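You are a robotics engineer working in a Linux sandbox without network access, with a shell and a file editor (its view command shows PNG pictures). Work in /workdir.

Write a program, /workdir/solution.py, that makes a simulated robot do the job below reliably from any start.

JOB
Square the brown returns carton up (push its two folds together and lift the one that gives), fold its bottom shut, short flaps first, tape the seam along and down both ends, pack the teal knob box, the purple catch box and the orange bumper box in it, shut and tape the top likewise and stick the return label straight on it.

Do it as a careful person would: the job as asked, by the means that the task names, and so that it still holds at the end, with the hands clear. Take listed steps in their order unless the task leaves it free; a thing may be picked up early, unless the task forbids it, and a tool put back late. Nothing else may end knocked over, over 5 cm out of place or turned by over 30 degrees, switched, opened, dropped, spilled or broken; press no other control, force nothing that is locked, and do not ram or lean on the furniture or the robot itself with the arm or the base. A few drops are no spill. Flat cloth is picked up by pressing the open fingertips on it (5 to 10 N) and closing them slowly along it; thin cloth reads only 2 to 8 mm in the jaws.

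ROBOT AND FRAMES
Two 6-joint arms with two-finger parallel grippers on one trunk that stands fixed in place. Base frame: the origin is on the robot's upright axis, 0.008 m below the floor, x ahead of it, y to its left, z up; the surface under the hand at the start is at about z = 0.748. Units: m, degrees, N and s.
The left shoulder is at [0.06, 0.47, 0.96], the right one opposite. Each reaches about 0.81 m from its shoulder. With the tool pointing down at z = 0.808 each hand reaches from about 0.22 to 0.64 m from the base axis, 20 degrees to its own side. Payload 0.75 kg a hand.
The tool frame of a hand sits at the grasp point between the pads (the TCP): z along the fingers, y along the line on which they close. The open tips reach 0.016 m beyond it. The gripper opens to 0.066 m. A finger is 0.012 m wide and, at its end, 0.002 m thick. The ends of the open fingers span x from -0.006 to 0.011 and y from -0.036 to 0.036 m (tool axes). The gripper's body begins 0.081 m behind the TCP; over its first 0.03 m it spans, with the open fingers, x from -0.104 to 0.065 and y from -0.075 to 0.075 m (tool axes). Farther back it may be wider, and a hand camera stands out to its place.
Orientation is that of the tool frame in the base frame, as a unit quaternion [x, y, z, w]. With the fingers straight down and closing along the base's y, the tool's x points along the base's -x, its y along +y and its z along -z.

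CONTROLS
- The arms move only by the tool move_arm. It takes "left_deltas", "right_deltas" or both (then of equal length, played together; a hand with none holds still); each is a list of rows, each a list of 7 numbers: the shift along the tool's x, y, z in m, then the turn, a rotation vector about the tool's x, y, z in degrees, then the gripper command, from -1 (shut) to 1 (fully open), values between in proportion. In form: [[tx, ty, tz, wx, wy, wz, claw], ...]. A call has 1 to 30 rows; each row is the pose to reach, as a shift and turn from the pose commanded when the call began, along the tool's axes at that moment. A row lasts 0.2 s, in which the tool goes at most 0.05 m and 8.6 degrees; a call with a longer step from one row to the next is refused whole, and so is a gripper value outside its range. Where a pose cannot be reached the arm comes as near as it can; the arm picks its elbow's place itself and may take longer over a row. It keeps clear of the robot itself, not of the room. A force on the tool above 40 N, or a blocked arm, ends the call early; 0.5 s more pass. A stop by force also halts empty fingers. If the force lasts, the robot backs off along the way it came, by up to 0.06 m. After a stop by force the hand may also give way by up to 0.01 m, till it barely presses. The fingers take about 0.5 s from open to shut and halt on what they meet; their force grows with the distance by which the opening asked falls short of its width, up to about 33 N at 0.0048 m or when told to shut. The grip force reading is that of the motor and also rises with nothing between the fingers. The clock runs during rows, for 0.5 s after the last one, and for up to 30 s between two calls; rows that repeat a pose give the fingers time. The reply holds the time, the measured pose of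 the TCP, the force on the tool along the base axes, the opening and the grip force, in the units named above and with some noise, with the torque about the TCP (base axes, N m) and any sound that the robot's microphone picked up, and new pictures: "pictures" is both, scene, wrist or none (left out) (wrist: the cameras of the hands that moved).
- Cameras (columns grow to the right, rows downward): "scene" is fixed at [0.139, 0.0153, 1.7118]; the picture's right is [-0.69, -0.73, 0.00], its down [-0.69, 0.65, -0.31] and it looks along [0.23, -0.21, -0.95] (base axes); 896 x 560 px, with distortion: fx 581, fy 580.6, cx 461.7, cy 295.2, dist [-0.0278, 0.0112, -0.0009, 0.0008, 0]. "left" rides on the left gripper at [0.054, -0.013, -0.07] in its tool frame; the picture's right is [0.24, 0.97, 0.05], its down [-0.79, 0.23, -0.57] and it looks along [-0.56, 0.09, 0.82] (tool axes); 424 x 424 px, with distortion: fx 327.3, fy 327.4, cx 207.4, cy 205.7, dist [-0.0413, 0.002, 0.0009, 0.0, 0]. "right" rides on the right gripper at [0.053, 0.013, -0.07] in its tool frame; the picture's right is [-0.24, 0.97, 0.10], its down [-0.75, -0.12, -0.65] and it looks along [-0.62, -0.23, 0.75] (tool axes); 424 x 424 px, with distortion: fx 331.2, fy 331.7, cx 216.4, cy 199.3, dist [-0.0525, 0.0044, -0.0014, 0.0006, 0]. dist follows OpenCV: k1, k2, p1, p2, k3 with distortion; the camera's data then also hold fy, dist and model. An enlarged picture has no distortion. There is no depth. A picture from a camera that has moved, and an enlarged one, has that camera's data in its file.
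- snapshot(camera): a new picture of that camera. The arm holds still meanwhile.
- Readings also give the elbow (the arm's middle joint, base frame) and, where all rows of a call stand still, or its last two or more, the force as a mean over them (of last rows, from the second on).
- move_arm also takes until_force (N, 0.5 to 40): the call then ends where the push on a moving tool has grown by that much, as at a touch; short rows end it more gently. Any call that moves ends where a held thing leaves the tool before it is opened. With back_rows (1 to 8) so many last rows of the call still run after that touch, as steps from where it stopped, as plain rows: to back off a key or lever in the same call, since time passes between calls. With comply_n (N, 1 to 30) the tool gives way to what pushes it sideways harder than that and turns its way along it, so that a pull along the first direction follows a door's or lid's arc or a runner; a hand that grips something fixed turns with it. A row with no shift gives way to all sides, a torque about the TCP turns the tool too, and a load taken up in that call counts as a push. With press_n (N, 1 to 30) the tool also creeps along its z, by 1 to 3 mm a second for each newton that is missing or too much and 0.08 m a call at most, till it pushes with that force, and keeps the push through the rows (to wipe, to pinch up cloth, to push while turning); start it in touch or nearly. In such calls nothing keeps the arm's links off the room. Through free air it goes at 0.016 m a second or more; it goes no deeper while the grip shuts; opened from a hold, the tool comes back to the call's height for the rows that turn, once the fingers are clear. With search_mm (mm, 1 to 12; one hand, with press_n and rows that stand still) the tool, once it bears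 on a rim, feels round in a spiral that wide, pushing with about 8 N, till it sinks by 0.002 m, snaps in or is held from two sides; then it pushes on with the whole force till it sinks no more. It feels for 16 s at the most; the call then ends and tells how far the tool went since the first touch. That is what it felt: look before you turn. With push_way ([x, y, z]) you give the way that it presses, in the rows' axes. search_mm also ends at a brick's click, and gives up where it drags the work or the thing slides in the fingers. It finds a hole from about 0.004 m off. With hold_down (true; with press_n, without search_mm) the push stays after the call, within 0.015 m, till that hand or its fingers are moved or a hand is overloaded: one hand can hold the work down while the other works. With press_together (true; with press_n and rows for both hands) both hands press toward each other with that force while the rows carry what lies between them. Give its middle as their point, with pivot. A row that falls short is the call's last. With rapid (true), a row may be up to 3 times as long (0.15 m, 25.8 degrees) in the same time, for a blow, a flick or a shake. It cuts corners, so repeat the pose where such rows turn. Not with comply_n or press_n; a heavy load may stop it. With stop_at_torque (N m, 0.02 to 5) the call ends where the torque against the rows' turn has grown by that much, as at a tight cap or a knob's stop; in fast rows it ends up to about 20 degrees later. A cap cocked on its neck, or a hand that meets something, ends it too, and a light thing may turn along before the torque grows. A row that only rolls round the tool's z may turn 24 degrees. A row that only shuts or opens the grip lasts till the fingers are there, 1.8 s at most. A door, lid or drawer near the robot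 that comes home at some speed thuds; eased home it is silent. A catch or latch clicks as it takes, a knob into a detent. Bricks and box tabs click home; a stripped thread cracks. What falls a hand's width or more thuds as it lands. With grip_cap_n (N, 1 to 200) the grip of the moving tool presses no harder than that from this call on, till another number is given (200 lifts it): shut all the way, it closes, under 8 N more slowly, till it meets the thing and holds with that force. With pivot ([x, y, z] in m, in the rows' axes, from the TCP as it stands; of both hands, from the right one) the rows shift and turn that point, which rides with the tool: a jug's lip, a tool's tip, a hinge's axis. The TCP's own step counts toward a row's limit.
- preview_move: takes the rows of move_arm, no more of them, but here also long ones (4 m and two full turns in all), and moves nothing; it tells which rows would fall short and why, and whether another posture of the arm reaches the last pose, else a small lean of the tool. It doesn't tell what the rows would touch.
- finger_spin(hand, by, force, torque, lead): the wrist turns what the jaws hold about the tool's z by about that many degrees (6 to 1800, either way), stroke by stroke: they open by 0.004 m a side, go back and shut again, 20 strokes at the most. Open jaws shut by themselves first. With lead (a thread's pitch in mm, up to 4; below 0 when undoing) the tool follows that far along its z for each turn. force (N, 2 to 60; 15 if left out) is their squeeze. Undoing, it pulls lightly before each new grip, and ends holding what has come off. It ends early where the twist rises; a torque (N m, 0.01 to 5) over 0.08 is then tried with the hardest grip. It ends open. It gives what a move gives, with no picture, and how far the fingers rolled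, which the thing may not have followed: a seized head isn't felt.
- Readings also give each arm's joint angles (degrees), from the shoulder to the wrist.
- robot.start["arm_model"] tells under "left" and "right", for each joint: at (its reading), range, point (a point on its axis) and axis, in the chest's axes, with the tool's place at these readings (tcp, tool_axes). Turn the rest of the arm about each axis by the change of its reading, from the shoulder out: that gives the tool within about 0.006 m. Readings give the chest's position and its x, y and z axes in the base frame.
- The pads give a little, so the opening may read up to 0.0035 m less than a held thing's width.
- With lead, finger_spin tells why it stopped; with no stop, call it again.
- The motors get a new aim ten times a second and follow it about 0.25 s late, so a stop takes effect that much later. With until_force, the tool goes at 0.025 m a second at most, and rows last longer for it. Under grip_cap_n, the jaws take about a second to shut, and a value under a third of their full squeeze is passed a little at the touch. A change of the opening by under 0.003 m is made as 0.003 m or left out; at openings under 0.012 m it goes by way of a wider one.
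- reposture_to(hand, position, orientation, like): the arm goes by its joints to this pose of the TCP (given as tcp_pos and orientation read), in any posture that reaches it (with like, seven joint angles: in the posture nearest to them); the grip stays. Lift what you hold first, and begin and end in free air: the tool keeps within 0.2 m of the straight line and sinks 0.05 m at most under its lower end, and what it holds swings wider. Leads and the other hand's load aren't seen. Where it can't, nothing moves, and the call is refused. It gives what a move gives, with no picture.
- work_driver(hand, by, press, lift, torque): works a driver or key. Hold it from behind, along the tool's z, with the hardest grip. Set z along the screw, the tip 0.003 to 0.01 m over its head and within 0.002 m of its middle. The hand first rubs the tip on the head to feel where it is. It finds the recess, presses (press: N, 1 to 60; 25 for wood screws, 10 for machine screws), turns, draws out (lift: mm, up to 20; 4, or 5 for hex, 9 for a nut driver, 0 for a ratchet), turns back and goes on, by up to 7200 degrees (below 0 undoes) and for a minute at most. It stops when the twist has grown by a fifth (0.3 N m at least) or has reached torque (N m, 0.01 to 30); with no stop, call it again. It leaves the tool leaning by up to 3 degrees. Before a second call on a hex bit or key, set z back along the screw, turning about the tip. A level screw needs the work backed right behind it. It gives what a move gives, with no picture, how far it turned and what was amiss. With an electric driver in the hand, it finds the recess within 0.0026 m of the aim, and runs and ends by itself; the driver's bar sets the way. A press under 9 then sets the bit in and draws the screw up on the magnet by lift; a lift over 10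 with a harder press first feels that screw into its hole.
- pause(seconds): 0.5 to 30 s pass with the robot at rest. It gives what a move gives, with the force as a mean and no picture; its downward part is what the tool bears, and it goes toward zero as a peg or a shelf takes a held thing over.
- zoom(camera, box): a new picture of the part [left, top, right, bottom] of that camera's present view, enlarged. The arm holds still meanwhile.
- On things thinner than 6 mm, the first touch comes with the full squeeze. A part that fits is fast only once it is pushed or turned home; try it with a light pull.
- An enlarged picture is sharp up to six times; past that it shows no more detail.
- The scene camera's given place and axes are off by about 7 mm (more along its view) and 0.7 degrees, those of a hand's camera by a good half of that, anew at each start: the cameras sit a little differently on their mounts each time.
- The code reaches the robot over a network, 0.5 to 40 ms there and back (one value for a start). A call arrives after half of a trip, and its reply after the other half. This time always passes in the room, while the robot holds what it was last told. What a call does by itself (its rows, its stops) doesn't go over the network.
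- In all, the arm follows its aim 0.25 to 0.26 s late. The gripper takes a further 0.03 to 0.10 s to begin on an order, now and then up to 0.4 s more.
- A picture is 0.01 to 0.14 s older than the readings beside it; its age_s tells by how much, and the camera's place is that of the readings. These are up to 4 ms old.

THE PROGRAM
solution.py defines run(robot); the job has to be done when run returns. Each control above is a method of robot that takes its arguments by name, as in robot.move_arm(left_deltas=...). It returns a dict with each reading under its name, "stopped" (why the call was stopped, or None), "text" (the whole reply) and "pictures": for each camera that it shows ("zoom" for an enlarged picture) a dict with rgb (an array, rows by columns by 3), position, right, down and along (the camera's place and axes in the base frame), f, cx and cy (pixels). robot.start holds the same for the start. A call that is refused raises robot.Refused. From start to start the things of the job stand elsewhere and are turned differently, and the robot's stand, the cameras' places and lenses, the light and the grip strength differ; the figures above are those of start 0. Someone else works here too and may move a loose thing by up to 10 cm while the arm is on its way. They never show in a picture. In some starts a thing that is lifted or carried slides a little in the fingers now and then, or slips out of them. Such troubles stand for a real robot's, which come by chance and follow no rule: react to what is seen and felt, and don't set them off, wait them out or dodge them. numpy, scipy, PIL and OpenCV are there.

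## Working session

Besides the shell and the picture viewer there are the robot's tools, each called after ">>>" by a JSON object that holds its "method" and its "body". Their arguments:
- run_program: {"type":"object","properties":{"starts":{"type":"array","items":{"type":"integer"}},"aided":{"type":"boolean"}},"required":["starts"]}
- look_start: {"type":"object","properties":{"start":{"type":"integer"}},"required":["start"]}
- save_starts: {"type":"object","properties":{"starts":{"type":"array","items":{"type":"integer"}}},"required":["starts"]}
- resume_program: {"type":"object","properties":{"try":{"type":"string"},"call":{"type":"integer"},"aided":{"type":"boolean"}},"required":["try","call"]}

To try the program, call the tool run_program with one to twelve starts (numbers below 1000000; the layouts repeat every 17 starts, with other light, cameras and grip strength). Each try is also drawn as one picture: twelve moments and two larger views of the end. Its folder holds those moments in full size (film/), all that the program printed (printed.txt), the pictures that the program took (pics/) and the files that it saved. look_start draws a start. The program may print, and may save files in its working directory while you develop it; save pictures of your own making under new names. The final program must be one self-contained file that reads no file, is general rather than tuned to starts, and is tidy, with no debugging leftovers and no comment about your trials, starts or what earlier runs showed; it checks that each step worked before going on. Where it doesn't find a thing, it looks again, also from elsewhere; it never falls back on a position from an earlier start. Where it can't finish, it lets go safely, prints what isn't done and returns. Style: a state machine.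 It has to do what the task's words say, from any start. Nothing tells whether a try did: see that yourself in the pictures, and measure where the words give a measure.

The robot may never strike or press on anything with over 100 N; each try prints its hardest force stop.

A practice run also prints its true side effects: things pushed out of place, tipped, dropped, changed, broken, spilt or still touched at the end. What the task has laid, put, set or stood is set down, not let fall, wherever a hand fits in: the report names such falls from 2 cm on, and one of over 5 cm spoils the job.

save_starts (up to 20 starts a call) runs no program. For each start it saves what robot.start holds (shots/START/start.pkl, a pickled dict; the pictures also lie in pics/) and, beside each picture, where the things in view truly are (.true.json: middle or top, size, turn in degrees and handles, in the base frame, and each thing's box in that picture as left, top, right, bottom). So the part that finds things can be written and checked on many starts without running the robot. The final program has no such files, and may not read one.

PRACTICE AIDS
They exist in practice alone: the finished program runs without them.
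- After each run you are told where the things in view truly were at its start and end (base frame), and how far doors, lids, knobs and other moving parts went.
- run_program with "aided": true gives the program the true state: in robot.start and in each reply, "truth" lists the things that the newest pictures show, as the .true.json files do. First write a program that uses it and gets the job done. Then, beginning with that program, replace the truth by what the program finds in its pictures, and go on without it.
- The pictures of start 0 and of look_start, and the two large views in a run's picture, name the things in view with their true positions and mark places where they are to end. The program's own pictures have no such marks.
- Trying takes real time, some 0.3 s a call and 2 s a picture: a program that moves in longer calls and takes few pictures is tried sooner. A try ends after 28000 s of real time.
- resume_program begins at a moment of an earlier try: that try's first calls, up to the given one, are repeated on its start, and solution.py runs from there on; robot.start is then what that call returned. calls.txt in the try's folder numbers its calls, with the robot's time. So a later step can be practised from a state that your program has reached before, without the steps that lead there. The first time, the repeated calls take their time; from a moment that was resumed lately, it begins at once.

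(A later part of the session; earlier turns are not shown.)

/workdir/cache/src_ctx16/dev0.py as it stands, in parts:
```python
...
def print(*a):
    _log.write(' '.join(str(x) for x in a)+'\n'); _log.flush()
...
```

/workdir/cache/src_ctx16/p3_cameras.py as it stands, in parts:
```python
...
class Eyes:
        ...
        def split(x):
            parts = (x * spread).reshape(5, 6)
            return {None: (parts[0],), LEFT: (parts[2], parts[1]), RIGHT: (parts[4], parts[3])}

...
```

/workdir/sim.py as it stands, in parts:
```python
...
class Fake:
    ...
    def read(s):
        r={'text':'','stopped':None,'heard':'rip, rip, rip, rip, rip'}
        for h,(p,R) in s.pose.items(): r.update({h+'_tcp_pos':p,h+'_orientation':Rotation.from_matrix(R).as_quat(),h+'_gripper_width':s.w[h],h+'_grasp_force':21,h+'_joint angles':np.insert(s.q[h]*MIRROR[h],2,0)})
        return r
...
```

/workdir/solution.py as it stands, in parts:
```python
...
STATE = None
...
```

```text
truly, at the start (base frame, m): brown returns carton middle [0.425, -0.079, 0.751], turned -82.0 degrees; teal knob box middle [0.298, 0.101, 0.768], turned -127.0 degrees; brown returns carton inside top [0.381, -0.084, 0.828], turned -82.0 degrees; purple catch box middle [0.426, 0.172, 0.767], turned 122.0 degrees; orange bumper box middle [0.327, 0.226, 0.765], turned 44.0 degrees; return label middle [0.551, 0.173, 0.824], turned -88.0 degrees; brown returns carton left bottom flap middle [0.336, -0.055, 0.757], turned to 0.0 degrees (shut 90.0, open 0.0); brown returns carton front bottom flap middle [0.337, -0.09, 0.751], turned to 0.0 degrees (shut 90.0, open 0.0); brown returns carton left wall middle [0.421, -0.044, 0.757], turned to 2.0 degrees (shut 90.0, open 0.0); door panel middle [0.325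, 0.322, 0.764], turned -1.0 degrees; brown returns carton back bottom flap middle [0.357, -0.239, 0.76], turned to 0.0 degrees (shut 90.0, open 0.0); door panel middle [0.472, 0.317, 0.764], turned 8.0 degrees; brown returns carton back wall middle [0.445, -0.227, 0.76], turned to 178.0 degrees (shut 90.0, open 0.0); brown returns carton right bottom flap middle [0.365, -0.273, 0.753], turned to -0.0 degrees (shut 90.0, open 0.0); brown returns carton left top flap middle [0.505, -0.033, 0.757], turned to 0.0 degrees (shut 90.0, open 0.0); brown returns carton front top flap middle [0.513, -0.067, 0.751], turned to 0.0 degrees (shut 90.0, open 0.0)
truly, at the end (base frame, m): brown returns carton middle [0.408, -0.109, 0.801], turned -36.0 degrees; return label middle [0.372, -0.148, 0.854], turned -126.0 degrees; door panel middle [0.325, 0.322, 0.764], turned -1.0 degrees; plain stile middle [0.429, 0.44, 0.759], turned -179.0 degrees; locking bar middle [0.287, 0.696, 0.758], turned -86.0 degrees; door panel middle [0.472, 0.317, 0.764], turned 8.0 degrees
truly, parts that move: brown returns carton left bottom flap turns from 90 (shut) to 0 (open) degrees: 0 at the start, 0 to 156.4 on the way, 89.7 at the end; brown returns carton front bottom flap turns from 90 (shut) to 0 (open) degrees: 0 at the start, 0 to 90.5 on the way, 90 at the end; brown returns carton left wall turns from 90 (shut) to 0 (open) degrees: 2 at the start, 2 to 135 on the way, 89.4 at the end; brown returns carton back bottom flap turns from 90 (shut) to 0 (open) degrees: 0 at the start, -4.3 to 90.5 on the way, 90 at the end; brown returns carton back wall turns from 90 (shut) to 0 (open) degrees: 178 at the start, 45 to 178 on the way, 90.6 at the end; brown returns carton right bottom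 flap turns from 90 (shut) to 0 (open) degrees: -0 at the start, -0 to 162.9 on the way, 89.7 at the end; brown returns carton left top flap turns from 90 (shut) to 0 (open) degrees: 0 at the start, -2.6 to 154.6 on the way, 90.3 at the end; brown returns carton front top flap turns from 90 (shut) to 0 (open) degrees: 0 at the start, -3.4 to 90.6 on the way, 90.2 at the end

start 604: the program ran to its end; ended at 1300 s after 673 calls; force stops 0; side effects: none; picture: runs/100_start604/film.png
truly, at the start (base frame, m): brown returns carton middle [0.319, -0.143, 0.752], turned -79.0 degrees; teal knob box middle [0.265, 0.038, 0.768], turned 31.0 degrees; brown returns carton inside top [0.275, -0.151, 0.828], turned -79.0 degrees; purple catch box middle [0.44, 0.148, 0.767], turned -107.0 degrees; orange bumper box middle [0.31, 0.184, 0.765], turned -117.0 degrees; return label middle [0.561, 0.104, 0.825], turned -99.0 degrees; brown returns carton back wall middle [0.347, -0.29, 0.761], turned to 178.0 degrees (shut 90.0, open 0.0); brown returns carton back top flap middle [0.434, -0.274, 0.761], turned to 0.0 degrees (shut 90.0, open 0.0); brown returns carton back bottom flap middle [0.26, -0.307, 0.761], turned to 0.0 degrees (shut 90.0, open 0.0); brown returns carton left wall middle [0.312, -0.109, 0.758], turned to 2.0 degrees (shut 90.0, open 0.0); brown returns carton front top flap middle [0.406, -0.126, 0.752], turned to 0.0 degrees (shut 90.0, open 0.0); brown returns carton left top flap middle [0.396, -0.093, 0.758], turned to 0.0 degrees (shut 90.0, open 0.0); brown returns carton front bottom flap middle [0.232, -0.16, 0.752], turned to 0.0 degrees (shut 90.0, open 0.0); door panel middle [0.321, 0.315, 0.765], turned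 -19.0 degrees; brown returns carton left bottom flap middle [0.229, -0.124, 0.758], turned to 0.0 degrees (shut 90.0, open 0.0); door panel middle [0.487, 0.284, 0.765], turned -31.0 degrees
truly, at the end (base frame, m): brown returns carton middle [0.414, -0.096, 0.802], turned -35.0 degrees; return label middle [0.387, -0.135, 0.855], turned -125.0 degrees; door panel middle [0.321, 0.315, 0.765], turned -19.0 degrees; red tape gun middle [0.387, -0.49, 0.779], turned 32.0 degrees; locking bar middle [0.339, 0.676, 0.76], turned -101.0 degrees; plain stile middle [0.472, 0.406, 0.759], turned 163.0 degrees; door panel middle [0.487, 0.284, 0.765], turned -31.0 degrees
truly, parts that move: brown returns carton back wall turns from 90 (shut) to 0 (open) degrees: 178 at the start, 45 to 178 on the way, 92 at the end; brown returns carton back top flap turns from 90 (shut) to 0 (open) degrees: 0 at the start, -2.9 to 90.5 on the way, 90.4 at the end; brown returns carton back bottom flap turns from 90 (shut) to 0 (open) degrees: 0 at the start, -11.7 to 90.5 on the way, 90 at the end; brown returns carton left wall turns from 90 (shut) to 0 (open) degrees: 2 at the start, 2 to 135 on the way, 88 at the end; brown returns carton front top flap turns from 90 (shut) to 0 (open) degrees: 0 at the start, -7.5 to 90.6 on the way, 90 at the end; brown returns carton left top flap turns from 90 (shut) to 0 (open) degrees: 0 at the start, -2.5 to 158.9 on the way, 91.8 at the end; brown returns carton front bottom flap turns from 90 (shut) to 0 (open) degrees: 0 at the start, -8.6 to 90.6 on the way, 90 at the end; brown returns carton left bottom flap turns from 90 (shut) to 0 (open) degrees: 0 at the start, 0 to 164.7 on the way, 89.7 at the end

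start 605: the program ran to its end; ended at 428 s after 275 calls; force stops 0; side effects: none; picture: runs/100_start605/film.png
truly, at the start (base frame, m): brown returns carton middle [0.531, -0.137, 0.748], turned -105.0 degrees; teal knob box middle [0.402, 0.041, 0.764], turned 4.0 degrees; brown returns carton inside top [0.488, -0.126, 0.825], turned -105.0 degrees; purple catch box middle [0.544, 0.079, 0.763], turned -52.0 degrees; orange bumper box middle [0.406, 0.161, 0.761], turned -22.0 degrees; return label middle [0.656, 0.113, 0.822], turned -89.0 degrees; brown returns carton back bottom flap middle [0.406, -0.259, 0.758], turned to 0.0 degrees (shut 90.0, open 0.0); brown returns carton back wall middle [0.492, -0.282, 0.758], turned to 178.0 degrees (shut 90.0, open 0.0); door panel middle [0.396, 0.278, 0.762], turned -9.0 degrees; brown returns carton back top flap middle [0.577, -0.305, 0.758], turned to 0.0 degrees (shut 90.0, open 0.0); brown returns carton front bottom flap middle [0.445, -0.114, 0.748], turned to 0.0 degrees (shut 90.0, open 0.0); brown returns carton left bottom flap middle [0.458, -0.081, 0.755], turned to 0.0 degrees (shut 90.0, open 0.0); brown returns carton left wall middle [0.54, -0.103, 0.755], turned to 2.0 degrees (shut 90.0, open 0.0); door panel middle [0.546, 0.284, 0.762], turned 4.0 degrees; brown returns carton front top flap middle [0.617, -0.16, 0.748], turned to 0.0 degrees (shut 90.0, open 0.0); brown returns carton left top flap middle [0.622, -0.126, 0.755], turned to 0.0 degrees (shut 90.0, open 0.0)
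truly, at the end (base frame, m): brown returns carton middle [0.535, -0.041, 0.748], turned -126.0 degrees; teal knob box middle [0.386, 0.09, 0.764], turned 62.0 degrees; brown returns carton inside top [0.499, -0.015, 0.825], turned -126.0 degrees; purple catch box middle [0.561, 0.11, 0.763], turned -31.0 degrees; orange bumper box middle [0.406, 0.161, 0.761], turned -22.0 degrees; return label middle [0.656, 0.113, 0.822], turned -89.0 degrees; door panel middle [0.396, 0.278, 0.762], turned -9.0 degrees; plain stile middle [0.507, 0.386, 0.757], turned -177.0 degrees; red tape gun middle [0.555, -0.502, 0.776], turned 8.0 degrees; door panel middle [0.546, 0.284, 0.762], turned 4.0 degrees
truly, parts that move: brown returns carton back bottom flap turns from 90 (shut) to 0 (open) degrees: 0 at the start, 0 to 0 on the way, 0 at the end; brown returns carton back wall turns from 90 (shut) to 0 (open) degrees: 178 at the start, 45 to 178 on the way, 163.5 at the end; brown returns carton back top flap turns from 90 (shut) to 0 (open) degrees: 0 at the start, 0 to 0 on the way, 0 at the end; brown returns carton front bottom flap turns from 90 (shut) to 0 (open) degrees: 0 at the start, 0 to 0.2 on the way, 0.2 at the end; brown returns carton left bottom flap turns from 90 (shut) to 0 (open) degrees: 0 at the start, 0 to 0.1 on the way, 0.1 at the end; brown returns carton left wall turns from 90 (shut) to 0 (open) degrees: 2 at the start, 2 to 135 on the way, 16.5 at the end; brown returns carton front top flap turns from 90 (shut) to 0 (open) degrees: 0 at the start, 0 to 0 on the way, 0 at the end; brown returns carton left top flap turns from 90 (shut) to 0 (open) degrees: 0 at the start, 0 to 0 on the way, 0 at the end

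start 606: the program ran to its end; ended at 1301 s after 657 calls; force stops 0; side effects: none; picture: runs/100_start606/film.png
truly, at the start (base frame, m): brown returns carton middle [0.408, -0.138, 0.744], turned -84.0 degrees; teal knob box middle [0.297, 0.094, 0.76], turned 6.0 degrees; brown returns carton inside top [0.364, -0.143, 0.821], turned -84.0 degrees; purple catch box middle [0.41, 0.083, 0.759], turned -66.0 degrees; orange bumper box middle [0.362, 0.172, 0.757], turned 0.0 degrees; return label middle [0.521, 0.112, 0.817], turned -82.0 degrees; brown returns carton left wall middle [0.404, -0.104, 0.75], turned to 2.0 degrees (shut 90.0, open 0.0); brown returns carton front bottom flap middle [0.32, -0.148, 0.744], turned to 0.0 degrees (shut 90.0, open 0.0); brown returns carton left bottom flap middle [0.32, -0.112, 0.75], turned to 0.0 degrees (shut 90.0, open 0.0); brown returns carton back wall middle [0.424, -0.287, 0.753], turned to 178.0 degrees (shut 90.0, open 0.0); brown returns carton back bottom flap middle [0.335, -0.297, 0.753], turned to 0.0 degrees (shut 90.0, open 0.0); brown returns carton left top flap middle [0.489, -0.095, 0.75], turned to 0.0 degrees (shut 90.0, open 0.0); brown returns carton front top flap middle [0.496, -0.129, 0.744], turned to 0.0 degrees (shut 90.0, open 0.0); brown returns carton back top flap middle [0.512, -0.278, 0.753], turned to 0.0 degrees (shut 90.0, open 0.0); door panel middle [0.331, 0.259, 0.757], turned -4.0 degrees; door panel middle [0.459, 0.253, 0.757], turned 7.0 degrees
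truly, at the end (base frame, m): brown returns carton middle [0.424, -0.118, 0.794], turned -33.0 degrees; return label middle [0.393, -0.157, 0.847], turned -123.0 degrees; red tape gun middle [0.381, -0.467, 0.771], turned -22.0 degrees; plain stile middle [0.408, 0.373, 0.752], turned 177.0 degrees; locking bar middle [0.345, 0.625, 0.751], turned -87.0 degrees; door panel middle [0.331, 0.259, 0.757], turned -4.0 degrees; brown returns carton back wall middle [0.341, -0.247, 0.795], turned to 90.7 degrees (shut 90.0, open 0.0); brown returns carton back top flap middle [0.362, -0.215, 0.845], turned to 90.4 degrees (shut 90.0, open 0.0); door panel middle [0.459, 0.253, 0.757], turned 7.0 degrees; brown returns carton right top flap middle [0.444, -0.223, 0.84], turned to 91.6 degrees (shut 90.0, open 0.0); brown returns carton right wall middle [0.476, -0.244, 0.795], turned to 89.3 degrees (shut 90.0, open 0.0)
truly, parts that move: brown returns carton left wall turns from 90 (shut) to 0 (open) degrees: 2 at the start, 2 to 135 on the way, 89.3 at the end; brown returns carton front bottom flap turns from 90 (shut) to 0 (open) degrees: 0 at the start, 0 to 90.5 on the way, 90 at the end; brown returns carton left bottom flap turns from 90 (shut) to 0 (open) degrees: 0 at the start, -0.1 to 155.6 on the way, 89.7 at the end; brown returns carton back wall turns from 90 (shut) to 0 (open) degrees: 178 at the start, 45 to 178 on the way, 90.7 at the end; brown returns carton back bottom flap turns from 90 (shut) to 0 (open) degrees: 0 at the start, -3.9 to 90.5 on the way, 90 at the end; brown returns carton left top flap turns from 90 (shut) to 0 (open) degrees: 0 at the start, 0 to 157.6 on the way, 90.7 at the end; brown returns carton front top flap turns from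 90 (shut) to 0 (open) degrees: 0 at the start, -1.6 to 90.7 on the way, 90.3 at the end; brown returns carton back top flap turns from 90 (shut) to 0 (open) degrees: 0 at the start, -6.9 to 90.5 on the way, 90.4 at the end

start 607: the program ran to its end; ended at 1347 s after 733 calls; force stops 0; side effects: none; picture: runs/100_start607/film.png
truly, at the start (base frame, m): brown returns carton middle [0.362, -0.17, 0.744], turned -81.0 degrees; teal knob box middle [0.317, 0.003, 0.76], turned -27.0 degrees; brown returns carton inside top [0.318, -0.177, 0.82], turned -81.0 degrees; purple catch box middle [0.426, 0.005, 0.759], turned 91.0 degrees; orange bumper box middle [0.33, 0.119, 0.757], turned -157.0 degrees; return label middle [0.581, 0.072, 0.817], turned -84.0 degrees; brown returns carton left wall middle [0.356, -0.135, 0.75], turned to 2.0 degrees (shut 90.0, open 0.0); brown returns carton back wall middle [0.386, -0.318, 0.753], turned to 178.0 degrees (shut 90.0, open 0.0); brown returns carton front bottom flap middle [0.274, -0.184, 0.744], turned to 0.0 degrees (shut 90.0, open 0.0); brown returns carton left bottom flap middle [0.273, -0.149, 0.75], turned to 0.0 degrees (shut 90.0, open 0.0); brown returns carton back bottom flap middle [0.298, -0.332, 0.753], turned to 0.0 degrees (shut 90.0, open 0.0); brown returns carton front top flap middle [0.45, -0.155, 0.744], turned to 0.0 degrees (shut 90.0, open 0.0); brown returns carton left top flap middle [0.44, -0.121, 0.75], turned to 0.0 degrees (shut 90.0, open 0.0); brown returns carton back top flap middle [0.474, -0.303, 0.753], turned to 0.0 degrees (shut 90.0, open 0.0); door panel middle [0.326, 0.207, 0.757], turned 4.0 degrees; door panel middle [0.474, 0.215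, 0.757], turned 15.0 degrees
truly, at the end (base frame, m): brown returns carton middle [0.438, -0.102, 0.794], turned -38.0 degrees; return label middle [0.407, -0.136, 0.847], turned -130.0 degrees; locking bar middle [0.28, 0.5, 0.751], turned -91.0 degrees; red tape gun middle [0.474, -0.512, 0.771], turned -6.0 degrees; plain stile middle [0.429, 0.314, 0.752], turned -176.0 degrees; door panel middle [0.326, 0.207, 0.757], turned 4.0 degrees; brown returns carton back wall middle [0.344, -0.223, 0.794], turned to 90.6 degrees (shut 90.0, open 0.0); brown returns carton back top flap middle [0.367, -0.193, 0.845], turned to 90.2 degrees (shut 90.0, open 0.0); brown returns carton right top flap middle [0.448, -0.208, 0.841], turned to 90.0 degrees (shut 90.0, open 0.0); door panel middle [0.474, 0.215, 0.757], turned 15.0 degrees
truly, parts that move: brown returns carton left wall turns from 90 (shut) to 0 (open) degrees: 2 at the start, 2 to 135 on the way, 89.4 at the end; brown returns carton back wall turns from 90 (shut) to 0 (open) degrees: 178 at the start, 45 to 178 on the way, 90.6 at the end; brown returns carton front bottom flap turns from 90 (shut) to 0 (open) degrees: 0 at the start, -2.3 to 90.5 on the way, 90 at the end; brown returns carton left bottom flap turns from 90 (shut) to 0 (open) degrees: 0 at the start, -0.2 to 152.7 on the way, 89.7 at the end; brown returns carton back bottom flap turns from 90 (shut) to 0 (open) degrees: 0 at the start, -4.5 to 90.5 on the way, 90 at the end; brown returns carton front top flap turns from 90 (shut) to 0 (open) degrees: 0 at the start, -2.1 to 90.4 on the way, 90.3 at the end; brown returns carton left top flap turns from 90 (shut) to 0 (open) degrees: 0 at the start, -1.5 to 153 on the way, 90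 at the end; brown returns carton back top flap turns from 90 (shut) to 0 (open) degrees: 0 at the start, -3.2 to 90.7 on the way, 90.2 at the end

start 608: the program ran to its end; ended at 1627 s after 862 calls; force stops 0; side effects: none; picture: runs/100_start608/film.png
truly, at the start (base frame, m): brown returns carton middle [0.429, -0.13, 0.74], turned -95.0 degrees; teal knob box middle [0.383, 0.149, 0.757], turned -165.0 degrees; brown returns carton inside top [0.385, -0.127, 0.816], turned -95.0 degrees; purple catch box middle [0.495, 0.078, 0.756], turned -95.0 degrees; orange bumper box middle [0.374, 0.044, 0.754], turned 146.0 degrees; return label middle [0.609, 0.075, 0.813], turned -86.0 degrees; door panel middle [0.387, 0.247, 0.753], turned 9.0 degrees; brown returns carton back bottom flap middle [0.328, -0.272, 0.749], turned to 0.0 degrees (shut 90.0, open 0.0); brown returns carton back wall middle [0.417, -0.28, 0.749], turned to 178.0 degrees (shut 90.0, open 0.0); brown returns carton front bottom flap middle [0.341, -0.123, 0.74], turned to 0.0 degrees (shut 90.0, open 0.0); brown returns carton left bottom flap middle [0.348, -0.088, 0.746], turned to 0.0 degrees (shut 90.0, open 0.0); brown returns carton left wall middle [0.432, -0.095, 0.746], turned to 2.0 degrees (shut 90.0, open 0.0); door panel middle [0.528, 0.264, 0.753], turned 4.0 degrees; brown returns carton back top flap middle [0.505, -0.287, 0.749], turned to 0.0 degrees (shut 90.0, open 0.0); brown returns carton front top flap middle [0.518, -0.138, 0.74], turned to 0.0 degrees (shut 90.0, open 0.0); brown returns carton left top flap middle [0.517, -0.103, 0.746], turned to 0.0 degrees (shut 90.0, open 0.0)
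truly, at the end (base frame, m): brown returns carton middle [0.456, -0.104, 0.79], turned -38.0 degrees; return label middle [0.428, -0.141, 0.843], turned -129.0 degrees; locking bar middle [0.372, 0.664, 0.747], turned -101.0 degrees; door panel middle [0.387, 0.247, 0.753], turned 9.0 degrees; plain stile middle [0.508, 0.356, 0.747], turned 179.0 degrees; red tape gun middle [0.49, -0.489, 0.767], turned 48.0 degrees; door panel middle [0.528, 0.264, 0.753], turned 4.0 degrees
truly, parts that move: brown returns carton back bottom flap turns from 90 (shut) to 0 (open) degrees: 0 at the start, -8.3 to 90.5 on the way, 90 at the end; brown returns carton back wall turns from 90 (shut) to 0 (open) degrees: 178 at the start, 45 to 178 on the way, 91.3 at the end; brown returns carton front bottom flap turns from 90 (shut) to 0 (open) degrees: 0 at the start, -2.3 to 90.4 on the way, 90 at the end; brown returns carton left bottom flap turns from 90 (shut) to 0 (open) degrees: 0 at the start, -0.3 to 151.1 on the way, 89.7 at the end; brown returns carton left wall turns from 90 (shut) to 0 (open) degrees: 2 at the start, 2 to 135 on the way, 88.7 at the end; brown returns carton back top flap turns from 90 (shut) to 0 (open) degrees: 0 at the start, -2.8 to 90.5 on the way, 90.4 at the end; brown returns carton front top flap turns from 90 (shut) to 0 (open) degrees: 0 at the start, -0.5 to 90.6 on the way, 90.1 at the end; brown returns carton left top flap turns from 90 (shut) to 0 (open) degrees: 0 at the start, -6.5 to 152.4 on the way, 90.7 at the end

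start 609: the program ran to its end; ended at 1282 s after 663 calls; force stops 1, the hardest at 46 N; side effects: none; picture: runs/100_start609/film.png
truly, at the start (base frame, m): brown returns carton middle [0.415, -0.106, 0.744], turned -89.0 degrees; teal knob box middle [0.327, 0.061, 0.761], turned -16.0 degrees; brown returns carton inside top [0.371, -0.107, 0.821], turned -89.0 degrees; purple catch box middle [0.414, 0.151, 0.76], turned 84.0 degrees; orange bumper box middle [0.304, 0.163, 0.758], turned -74.0 degrees; return label middle [0.534, 0.127, 0.818], turned -89.0 degrees; brown returns carton left bottom flap middle [0.329, -0.073, 0.751], turned to 0.0 degrees (shut 90.0, open 0.0); brown returns carton front bottom flap middle [0.326, -0.108, 0.744], turned to 0.0 degrees (shut 90.0, open 0.0); brown returns carton left wall middle [0.414, -0.071, 0.751], turned to 2.0 degrees (shut 90.0, open 0.0); brown returns carton back bottom flap middle [0.33, -0.258, 0.753], turned to 0.0 degrees (shut 90.0, open 0.0); brown returns carton back wall middle [0.419, -0.256, 0.753], turned to 178.0 degrees (shut 90.0, open 0.0); brown returns carton left top flap middle [0.499, -0.069, 0.751], turned to 0.0 degrees (shut 90.0, open 0.0); brown returns carton front top flap middle [0.504, -0.104, 0.744], turned to 0.0 degrees (shut 90.0, open 0.0); door panel middle [0.32, 0.292, 0.758], turned 1.0 degrees; brown returns carton back top flap middle [0.508, -0.254, 0.753], turned to 0.0 degrees (shut 90.0, open 0.0); door panel middle [0.456, 0.295, 0.758], turned 1.0 degrees
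truly, at the end (base frame, m): brown returns carton middle [0.432, -0.047, 0.795], turned -34.0 degrees; return label middle [0.407, -0.085, 0.847], turned -125.0 degrees; locking bar middle [0.303, 0.598, 0.752], turned -95.0 degrees; red tape gun middle [0.449, -0.481, 0.772], turned 62.0 degrees; plain stile middle [0.427, 0.394, 0.752], turned -179.0 degrees; door panel middle [0.32, 0.292, 0.758], turned 1.0 degrees; door panel middle [0.456, 0.295, 0.758], turned 1.0 degrees; brown returns carton back wall middle [0.346, -0.175, 0.795], turned to 89.9 degrees (shut 90.0, open 0.0); brown returns carton back top flap middle [0.367, -0.143, 0.845], turned to 90.5 degrees (shut 90.0, open 0.0); brown returns carton right top flap middle [0.45, -0.152, 0.84], turned to 92.6 degrees (shut 90.0, open 0.0); brown returns carton right wall middle [0.482, -0.173, 0.795], turned to 90.1 degrees (shut 90.0, open 0.0); brown returns carton left top flap middle [0.327, -0.07, 0.839], turned to 94.4 degrees (shut 90.0, open 0.0)
truly, parts that move: brown returns carton left bottom flap turns from 90 (shut) to 0 (open) degrees: 0 at the start, 0 to 159 on the way, 89.7 at the end; brown returns carton front bottom flap turns from 90 (shut) to 0 (open) degrees: 0 at the start, 0 to 90.5 on the way, 90 at the end; brown returns carton left wall turns from 90 (shut) to 0 (open) degrees: 2 at the start, 2 to 135 on the way, 90.1 at the end; brown returns carton back bottom flap turns from 90 (shut) to 0 (open) degrees: 0 at the start, -5.8 to 90.5 on the way, 90 at the end; brown returns carton back wall turns from 90 (shut) to 0 (open) degrees: 178 at the start, 45 to 178 on the way, 89.9 at the end; brown returns carton left top flap turns from 90 (shut) to 0 (open) degrees: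 0 at the start, -2.4 to 166.1 on the way, 94.4 at the end; brown returns carton front top flap turns from 90 (shut) to 0 (open) degrees: 0 at the start, -2.4 to 90.6 on the way, 90.5 at the end; brown returns carton back top flap turns from 90 (shut) to 0 (open) degrees: 0 at the start, -4.9 to 90.6 on the way, 90.5 at the end

start 610: the program ran to its end; ended at 812 s after 454 calls; force stops 0; side effects: none; picture: runs/100_start610/film.png
truly, at the start (base frame, m): brown returns carton middle [0.355, -0.209, 0.735], turned -89.0 degrees; teal knob box middle [0.283, -0.061, 0.752], turned -6.0 degrees; brown returns carton inside top [0.31, -0.21, 0.812], turned -89.0 degrees; purple catch box middle [0.351, 0.066, 0.751], turned 96.0 degrees; orange bumper box middle [0.232, 0.035, 0.749], turned 102.0 degrees; return label middle [0.474, 0.025, 0.808], turned -89.0 degrees; brown returns carton back wall middle [0.359, -0.358, 0.744], turned to 178.0 degrees (shut 90.0, open 0.0); brown returns carton back bottom flap middle [0.27, -0.361, 0.744], turned to 0.0 degrees (shut 90.0, open 0.0); brown returns carton left wall middle [0.354, -0.173, 0.742], turned to 2.0 degrees (shut 90.0, open 0.0); brown returns carton back top flap middle [0.448, -0.356, 0.744], turned to 0.0 degrees (shut 90.0, open 0.0); brown returns carton front bottom flap middle [0.266, -0.211, 0.735], turned to 0.0 degrees (shut 90.0, open 0.0); brown returns carton front top flap middle [0.444, -0.206, 0.735], turned to 0.0 degrees (shut 90.0, open 0.0); brown returns carton left bottom flap middle [0.269, -0.176, 0.742], turned to 0.0 degrees (shut 90.0, open 0.0); brown returns carton left top flap middle [0.439, -0.171, 0.742], turned to 0.0 degrees (shut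 90.0, open 0.0); door panel middle [0.26, 0.189, 0.748], turned 1.0 degrees; label feeder middle [0.5, 0.025, 0.771], turned -89.0 degrees
truly, at the end (base frame, m): brown returns carton middle [0.416, -0.09, 0.804], turned -33.0 degrees; teal knob box middle [0.525, -0.374, 0.752], turned -96.0 degrees; brown returns carton inside top [0.368, -0.15, 0.76], turned -33.0 degrees; purple catch box middle [0.239, -0.082, 0.751], turned -172.0 degrees; orange bumper box middle [0.225, 0.031, 0.749], turned 105.0 degrees; return label middle [0.474, 0.025, 0.808], turned -89.0 degrees; locking bar middle [0.237, 0.554, 0.743], turned -85.0 degrees; red tape gun middle [0.387, -0.569, 0.762], turned 36.0 degrees; brown returns carton back top flap middle [0.346, -0.227, 0.891], turned to 1.1 degrees (shut 90.0, open 0.0); plain stile middle [0.367, 0.292, 0.743], turned -179.0 degrees; brown returns carton back wall middle [0.332, -0.219, 0.804], turned to 90.1 degrees (shut 90.0, open 0.0); door panel middle [0.26, 0.189, 0.748], turned 1.0 degrees; brown returns carton right top flap middle [0.478, -0.223, 0.868], turned to 1.3 degrees (shut 90.0, open 0.0); door panel middle [0.4, 0.201, 0.748], turned 2.0 degrees; door leaflet middle [0.639, 0.544, 0.866], turned -89.0 degrees
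truly, parts that move: brown returns carton back wall turns from 90 (shut) to 0 (open) degrees: 178 at the start, 45 to 178 on the way, 90.1 at the end; brown returns carton back bottom flap turns from 90 (shut) to 0 (open) degrees: 0 at the start, -4.9 to 91 on the way, 90.8 at the end; brown returns carton left wall turns from 90 (shut) to 0 (open) degrees: 2 at the start, 2 to 135 on the way, 89.9 at the end; brown returns carton back top flap turns from 90 (shut) to 0 (open) degrees: 0 at the start, -3.6 to 3.8 on the way, 1.1 at the end; brown returns carton front bottom flap turns from 90 (shut) to 0 (open) degrees: 0 at the start, 0 to 91 on the way, 90.8 at the end; brown returns carton front top flap turns from 90 (shut) to 0 (open) degrees: 0 at the start, -1.6 to 7.8 on the way, 1.3 at the end; brown returns carton left bottom flap turns from 90 (shut) to 0 (open) degrees: 0 at the start, 0 to 162.9 on the way, 96.9 at the end; brown returns carton left top flap turns from 90 (shut) to 0 (open) degrees: 0 at the start, 0 to 1.3 on the way, 1.2 at the end

start 523: the program ran to its end; ended at 547 s after 238 calls; force stops 0; side effects: none; picture: runs/100_start523/film.png
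truly, at the start (base frame, m): teal knob box middle [0.383, 0.149, 0.757], turned -165.0 degrees; brown returns carton inside top [0.385, -0.127, 0.816], turned -95.0 degrees; purple catch box middle [0.495, 0.078, 0.756], turned -95.0 degrees; orange bumper box middle [0.374, 0.044, 0.754], turned 146.0 degrees; return label middle [0.609, 0.075, 0.813], turned -86.0 degrees; door panel middle [0.387, 0.247, 0.753], turned 9.0 degrees; brown returns carton back bottom flap middle [0.328, -0.272, 0.749], turned to 0.0 degrees (shut 90.0, open 0.0); brown returns carton back wall middle [0.417, -0.28, 0.749], turned to 178.0 degrees (shut 90.0, open 0.0); door panel middle [0.528, 0.264, 0.753], turned 4.0 degrees; brown returns carton front bottom flap middle [0.341, -0.123, 0.74], turned to 0.0 degrees (shut 90.0, open 0.0); brown returns carton left bottom flap middle [0.348, -0.088, 0.746], turned to 0.0 degrees (shut 90.0, open 0.0); brown returns carton left wall middle [0.432, -0.095, 0.746], turned to 2.0 degrees (shut 90.0, open 0.0); brown returns carton back top flap middle [0.505, -0.287, 0.749], turned to 0.0 degrees (shut 90.0, open 0.0); label feeder middle [0.635, 0.077, 0.775], turned -86.0 degrees; brown returns carton front top flap middle [0.518, -0.138, 0.74], turned to 0.0 degrees (shut 90.0, open 0.0); plain stile middle [0.508, 0.356, 0.747], turned 179.0 degrees
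truly, at the end (base frame, m): brown returns carton middle [0.415, -0.124, 0.74], turned -93.0 degrees; teal knob box middle [0.383, 0.149, 0.757], turned -165.0 degrees; purple catch box middle [0.509, 0.122, 0.756], turned -93.0 degrees; orange bumper box middle [0.612, -0.214, 0.754], turned 85.0 degrees; return label middle [0.609, 0.075, 0.813], turned -86.0 degrees; brown returns carton right bottom flap middle [0.324, -0.243, 0.815], turned to 0.1 degrees (shut 90.0, open 0.0); brown returns carton right wall middle [0.409, -0.248, 0.815], turned to 80.5 degrees (shut 90.0, open 0.0); brown returns carton back bottom flap middle [0.325, -0.144, 0.891], turned to 0.2 degrees (shut 90.0, open 0.0); red tape gun middle [0.494, -0.486, 0.767], turned 47.0 degrees; locking bar middle [0.372, 0.664, 0.747], turned -101.0 degrees; brown returns carton back wall middle [0.414, -0.148, 0.891], turned to 99.5 degrees (shut 90.0, open 0.0); door panel middle [0.387, 0.247, 0.753], turned 9.0 degrees; brown returns carton right top flap middle [0.493, -0.252, 0.815], turned to 0.1 degrees (shut 90.0, open 0.0); plain stile middle [0.508, 0.356, 0.747], turned 179.0 degrees; brown returns carton back top flap middle [0.502, -0.153, 0.891], turned to 0.3 degrees (shut 90.0, open 0.0); door panel middle [0.528, 0.264, 0.753], turned 4.0 degrees
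truly, parts that move: brown returns carton back bottom flap turns from 90 (shut) to 0 (open) degrees: 0 at the start, 0 to 0.2 on the way, 0.2 at the end; brown returns carton back wall turns from 90 (shut) to 0 (open) degrees: 178 at the start, 45 to 178 on the way, 99.5 at the end; brown returns carton front bottom flap turns from 90 (shut) to 0 (open) degrees: 0 at the start, 0 to 0.1 on the way, 0.1 at the end; brown returns carton left bottom flap turns from 90 (shut) to 0 (open) degrees: 0 at the start, 0 to 0.2 on the way, 0.2 at the end; brown returns carton left wall turns from 90 (shut) to 0 (open) degrees: 2 at the start, 2 to 135 on the way, 80.5 at the end; brown returns carton back top flap turns from 90 (shut) to 0 (open) degrees: 0 at the start, 0 to 0.3 on the way, 0.3 at the end; brown returns carton front top flap turns from 90 (shut) to 0 (open) degrees: 0 at the start, 0 to 0.1 on the way, 0.1 at the end; brown returns carton left top flap turns from 90 (shut) to 0 (open) degrees: 0 at the start, 0 to 2 on the way, 1.3 at the end
```

```bash
cd /workdir && ./FAILS 100 | cut -c1-260; tail -n +29 cache/mc2.txt | grep "FAIL\|\[\|DRAW" | cut -c1-380; wc -l cache/mc2.txt
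```

```text
523 [65 130] FAIL pop_open<open_up ('the carton has not opened');[130 270] FAIL pick_box<shift_box<set_aside<clear_boxes<set_in_place ("the orange bumper box has come to lie out of the ;[142 282] FAIL plan<approach<draw_in<shift_box<set_aside<clear_boxes<set_i
600 [142 287] FAIL crease_short ('a short flap has sprung back');[160 313] FAIL fold_flap<fold_short ("the fingers have missed a flap's edge");[425 813] FAIL pick_box<pack_box<pack ('the fingers have come down on the teal knob box');[449 860] FAIL go<lift<pick
601 [623 1204] FAIL check_tape ('some tape is missing');[710 1401] TODO [];
602 [316 599] FAIL check_tape ('some tape is missing');[547 1033] FAIL fold_flap<fold_short ('a short flap is caught');[775 1463] TODO [];
603 [303 574] FAIL check_tape ('some tape is missing');[693 1321] FAIL check_tape ('some tape is missing');[781 1519] TODO [];
604 [160 325] FAIL crease_short ('a short flap has sprung back');[352 684] FAIL pick_box<pack_box<pack ('the fingers have come down on the teal knob box');[673 1300] TODO [];
605 [82 179] FAIL square ('the carton is not square');[122 221] FAIL pop_open<open_up ('the carton has not opened');[152 259] FAIL pop_open<open_up ('the carton has not opened');[188 302] FAIL pop_open<open_up ('the carton has not opened');[201 316] FAIL find_
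606 [657 1301] TODO [];
607 [36 87] FAIL go<lift<pick_box<shift_box<set_aside<clear_boxes<make_room (' row 5 (left hand): the held thing left the to;[615 1122] FAIL tape_seam<tape ('the tape has not taken');[733 1347] TODO [];
608 [67 135] FAIL pop_open<open_up ('the carton has not opened');[124 211] FAIL pop_open<open_up ('the carton has not opened');[505 953] FAIL pick_box<pack_box<pack ('the fingers have come down on the purple catch box');[771 1439] FAIL check_tape ('some tape i
609 [488 945] FAIL crease_short ('a short flap has sprung back');[663 1282] TODO [];
610 [347 682] FAIL look<carry_by_flap<set_in_place ('the carton was not found');[358 691] FAIL find_carton<recover ('the carton was not found');[369 705] FAIL find_carton<recover ('the carton was not found');[380 718] FAIL find_carton<recover ('the carton was 
190 ok cpu14 sp0.6l PACK['r: q3 76 q2=46@0 shoul -9@0b18'] so0.7l PACK['l: q3 122 q4=151@2 shoul -20@0b18']
200 ok cpu46 so0.7r st0.8l DRAWp0.6l sp0.8l
204 ok cpu62 st0.5l st0.6l sp0.8l DRAWo0.7l so0.7l
206 ok cpu137 sp0.4r SET_IN_PLACE['r: q3 72 q2=47@1 leafl -29@0b20'] st0.7l sp0.9r PACK['r: q3 73 q2=45@0 leafl -18@0b20'] so0.7l
207 ok cpu92 st0.8l moved st0.8l sp0.7l DRAWo0.7l so0.7l
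208 FAIL cpu16 so0.5r [SET_IN_PLACE go<go<carry_by_flap a move is beyond the right arm's reach] [RECOVER go<go<let_down<free_hands a move is beyond the right arm's reach] RECOVER['r: q3 142 q2=63@0 shoul -97@0b14'] [RECOVER go<go<let_down<free_hands a move is beyond the right arm's reach] RECOVER['r: q3 137 q2=70@0 shoul -97@0b14']
215 ok cpu79 sp0.7l st0.1l sp0.7l st0.8l moved DRAWt0.2l st0.9l so0.7l
222 ok cpu54 so0.6l MAKE_ROOM['l: q3 93 q2=39@1 shoul -12@0b20'] st0.7l sp0.7l so0.7l PACK['l: q3 86 q2=41@1 shoul -12@0b20', 'r: q3 56 q2=54@1 shoul -12@0b20']
225 ok cpu67 sp0.7l DRAWo0.8l so1.0l st0.9l moved st0.7l sp0.7l so0.9l
235 ok cpu75 st0.7l sp0.7l st0.9l moved DRAWt0.7l st0.7l sp0.6l so0.6l
253 FAIL cpu56 sp0.1l sp1.0l sp0.1l [MAKE_ROOM set_aside<clear_boxes there is no free spot for the purple catch box] sp0.1l sp1.0l sp0.1l [MAKE_ROOM set_aside<clear_boxes there is no free spot for the purple catch box] sp0.1l sp1.0l moved sp0.0l sp0.7l sp0.0l [MAKE_ROOM set_aside<clear_boxes there is no free spot for the purple catch box]
269 ok cpu72 st0.7l so0.4r st0.6r sp0.6l moved sp0.8r SET_IN_PLACE['r: q3 57 q2=56@1 retur -3@1b6'] so0.6r st0.6r
282 ok cpu36 DRAWo0.3l so0.8l st0.7l sp0.7l so0.8l
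126 cache/mc2.txt
```

```bash
cd /workdir && W=170 ./F 605 28 205 | head -70
```

```text
28 calib (97 78 73 93 134 104 77 94 53 83 52 78 19 87 178 192 156) .364 (-.002 -.004 -.015 .087 .041 -.401) [array([-.271  .077  .21   .005 -2.146  3.406]) array([-.
28 find flat carton (.533 -.141 -105 .745 1.000) .481 | [.531 -.137 .748] -105
28 find tape gun (.556 -.505 9 .745 1.000) .568 | [.555 -.502 .776] 8
28 find return label (.660 .110 .757 .745 1.000) .51 | [.656 .113 .822] -89
28 find leaflet (.705 -.184 .377 .745 1.000) .456
28 find teal knob box (.406 .039 184 .745 .956) .78 | [.402 .041 .764] 4
28 find purple catch box (.549 .076 128 .745 .960) .75 | [.544 .079 .763] -52
28 find orange bumper box (.410 .159 158 .745 .955) .698 | [.406 .161 .761] -22
28 edge .332
28 == MAKE_ROOM
28 drag (-.098 -.017)
28 spot (.435 -.155 -40) .53
28 shift teal knob box (-.015 .045 60 0 0) .743 ['left']
32 find teal knob box (.406 .039 184 .745 .956) .786 | [.402 .041 .764] 4
34   astride (-.000 .001 -.001)
39 T [0,2,-1] [0,0,0] | LW=2 [.531 -.137 .748] y-105 t0
45 find flat carton (.533 -.141 -105 .745 1.000) .39 | [.531 -.137 .748] -105
47 == OPEN_UP
47   ease .671
51 find flat carton (.449 -.159 -107 .745 1.000) .375 | [.447 -.156 .748] -106
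51   ease .638
53 T [0,0,0] [-2,0,-1] | LW=2 [.447 -.156 .748] y-106 t0
55 T [0,1,0] [-3,6,0] | LW=2 [.447 -.153 .748] y-106 t0
55   miss -.000212
57 T [7,7,0] [-5,12,4] | LW=3 [.451 -.144 .748] y-105 t0
57   push .856 .00149
59 T [7,7,0] [-5,12,4] | LW=7 [.451 -.144 .748] y-105 t0
59   push .863 .00146
61 T [7,7,0] [-7,14,4] | LW=16 [.451 -.143 .748] y-105 t0
61   push .794 .00261
63 T [6,6,0] [-4,12,2] | LW=30 [.451 -.144 .748] y-104 t0
63   push .447 .00265
65 T [4,4,0] [-1,4,-1] | LW=77 [.45 -.146 .749] y-105 t0
65   push .431
65 == SQUARE
68 T [0,2,1] [-2,-1,-2] | LW=76 [.45 -.145 .748] y-105 t0
69 t [0,2,1] [-2,5,2]
71 T [0,2,1] [-1,8,3] | LW=103 [.45 -.145 .748] y-105 t0
72 t [0,2,1] [-1,11,3]
73 t [0,2,1] [-4,5,-5]
75 T [0,2,1] [1,3,5] | LW=135 [.453 -.154 .748] y-105 t0
82 carton (.451 -.160 -106 .745 80 0 0 0 0) .406 | LW=79 [.448 -.158 .748] y-105 t0
82 FAIL square ('the carton is not square')
83 T | LW=79 [.448 -.158 .748] y-105 t0
83 == RECOVER
93 carton (.450 -.160 -106 .745 79 0 0 0 0) .411 | LW=79 [.448 -.158 .748] y-105 t0
93 find flat carton (.502 -.172 -107 .745 1.000) .109 | [.448 -.158 .748] -105
93 == OPEN_UP
93   ease .728
97 carton (.450 -.160 -105 .745 80 0 0 0 0) .371 | LW=79 [.448 -.158 .748] y-105 t0
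97   ease .739
99 T [2,0,2] [-1,1,0] | LW=79 [.448 -.158 .748] y-105 t0
101 T [0,1,0] [0,4,-1] | LW=82 [.448 -.158 .748] y-105 t0
101   miss -.000834
103 T [2,-2,4] [0,1,0] | LW=82 [.448 -.158 .748] y-105 t0
105 T [3,0,1] [0,-1,-1] | LW=82 [.448 -.158 .748] y-105 t0
107 T [2,2,0] [-1,5,-2] | LW=82 [.448 -.158 .748] y-105 t0
107   miss -.00102
109 T [4,-1,4] [0,1,0] | LW=82 [.448 -.158 .748] y-105 t0
111 T [2,1,1] [-1,0,-1] | LW=82 [.448 -.158 .748] y-105 t0
113 T [0,-1,0] [-1,4,0] | LW=82 [.448 -.158 .748] y-105 t0
113   miss .00138
115 T [3,-2,3] [0,0,0] | LW=82 [.448 -.158 .748] y-105 t0
117 T [1,0,-1] [0,-1,0] | LW=82 [.448 -.158 .748] y-105 t0
119 T [1,-1,0] [0,5,-1] | LW=82 [.448 -.158 .748] y-105 t0
119   miss -.000244
121 T [0,0,0] [-1,9,-1] | LW=85 [.448 -.158 .748] y-105 t0
121   push .204 .00778
122 FAIL pop_open<open_up ('the carton has not opened')
123 T | LW=85 [.448 -.158 .748] y-105 t0
```

View /workdir/runs/100_start605/film.png

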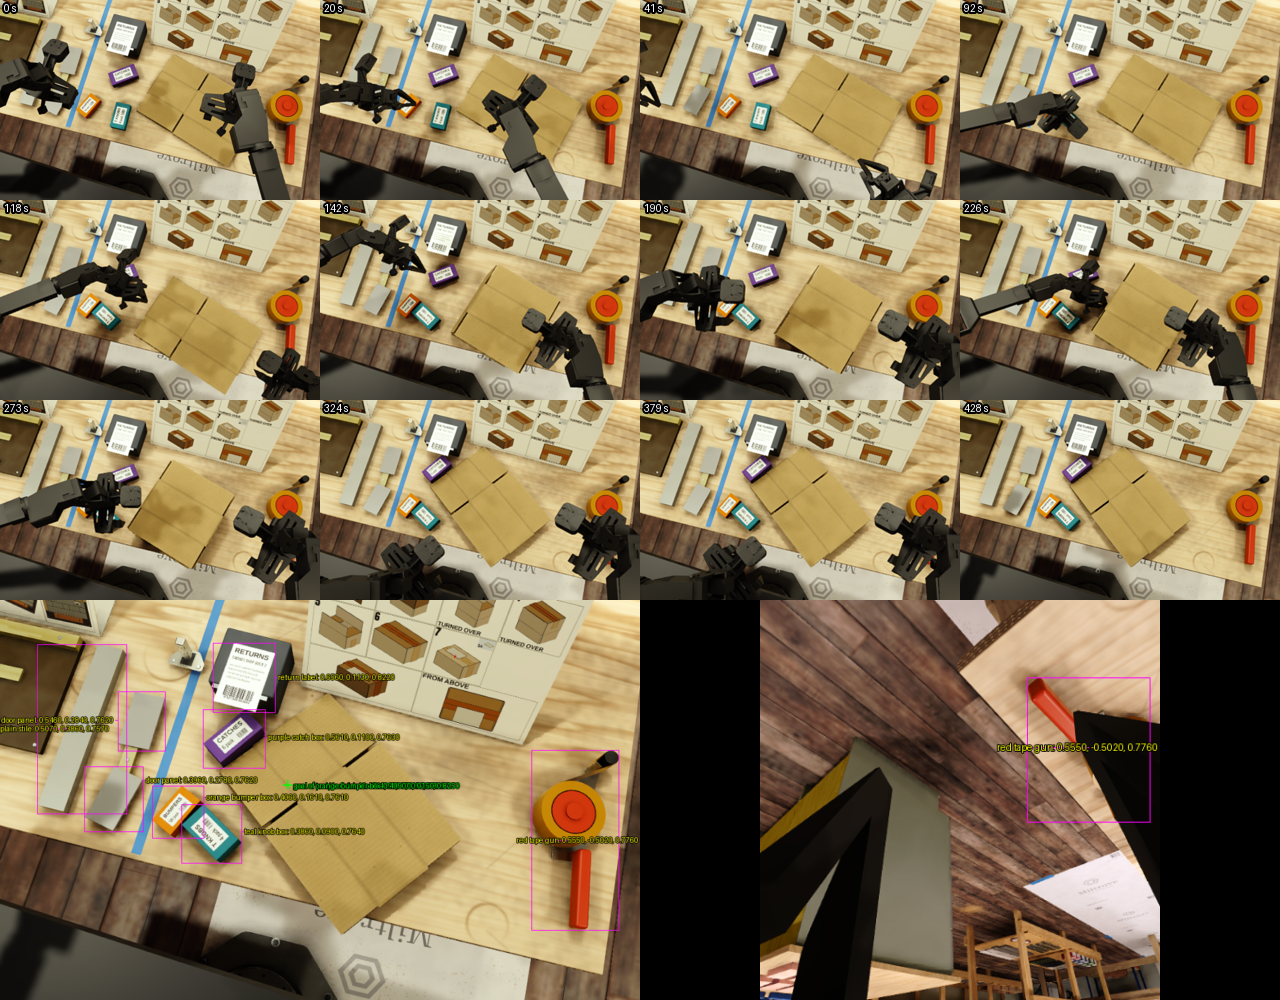

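```bash
cd /workdir && W=170 ./F 605 140 205 | grep -v "^... T\|miss" | head -30; W=170 ./F 605 180 190; python3 - <<'EOF'
import glob,re
for d in sorted(glob.glob('runs/*/log.txt')):
    if int(d[5:8])<84: continue
    t=open(d).read(); o=[]
    for part in t.split('==== STATE ')[1:]:
        if part.startswith('SQUARE'):
            m=re.findall(r'carton \(.*LW=(\d+)',part); o+=m[-1:]
    if o: print(d[5:8]+d[14:-8].rjust(4),'/'.join(o),end='; ')
EOF
```

```text
151   push .226 .00693
152 FAIL pop_open<open_up ('the carton has not opened')
153 == RECOVER
165 carton (.451 -.161 -105 .745 91 0 0 0 0) .384 | LW=90 [.449 -.158 .748] y-105 t0
165 carton (.451 -.161 -105 .745 91 0 0 0 0) .384 | LW=90 [.449 -.158 .748] y-105 t0
165 find flat carton (.512 -.141 -106 .745 1.000) .148 | [.449 -.158 .748] -105
165 == OPEN_UP
165   ease .719
169 carton (.458 -.161 -108 .745 83 0 0 0 0) .321 | LW=82 [.456 -.159 .748] y-108 t0
169   ease .15
187   push .00212 .00781
188 FAIL pop_open<open_up ('the carton has not opened')
189 == RECOVER
201 carton (.442 -.176 -126 .745 90 0 0 0 0) .0922 | LW=16 [.535 -.041 .748] y-126 t0
201 carton (.442 -.176 -126 .745 90 0 0 0 0) .0922 | LW=16 [.535 -.041 .748] y-126 t0
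201 find flat carton (.549 -.037 -125 .745 1.000) .0949 | [.535 -.041 .748] -126
201 FAIL find_carton<recover ('the carton was not found')
202 == RECOVER

181 T [4,-4,9] [0,1,0] | LW=2 [.532 -.036 .748] y-125 t0
183 T [2,-2,9] [0,-1,-1] | LW=2 [.534 -.039 .748] y-126 t0
185 T [4,-3,12] [-1,4,-1] | LW=2 [.535 -.041 .748] y-126 t0
185   miss -.000594
187 T [0,0,0] [-1,9,-1] | LW=2 [.535 -.041 .748] y-126 t0
187   push .00212 .00781
188 FAIL pop_open<open_up ('the carton has not opened')
189 T | LW=2 [.535 -.041 .748] y-126 t0
189 == RECOVER

085  13 93; 085   3 93; 086  10 93; 086   3 93; 087   1 93; 087  11 2; 087   2 93; 087   4 93; 087   6 2/2/2; 089 204 93; 089 209 29/90; 089 211 93; 089 215 93; 089 216 93; 089 220 93; 090 209 93; 090 211 93; 090 215 93; 090 216 93; 090 220 93; 090 231 93; 090 234 93; 090 236 93; 091 204 93; 091 211 93; 091 220 93; 091 236 93; 092 209 93; 092 211 93; 092 215 93; 092 220 93; 092 234 93; 092 236 93; 092 239 93; 092 241 93; 092 242 93; 092 246 93; 092 247 2; 093 301 93; 093 303 93; 093 304 93; 093 306 93; 093 307 93; 093 308 93; 093 309 93; 093 312 93; 093 314 86; 093 315 81; 093 316 93; 094 215 93; 094 246 93; 094 301 93; 094 312 93; 094 315 93; 094 407 93; 094 412 93; 094 413 93; 094 415 93; 097 247 93; 097 303 93; 097 304 93; 097 312 92; 097 315 93; 097 316 93; 097 510 91; 097 511 93; 097 513 86; 097 514 93; 097 516 93; 097 519 93; 100 523 80; 100 600 93; 100 601 93; 100 602 93; 100 603 93; 100 604 93; 100 605 79; 100 606 93; 100 607 93; 100 608 93; 100 609 93; 100 610 81; 
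```

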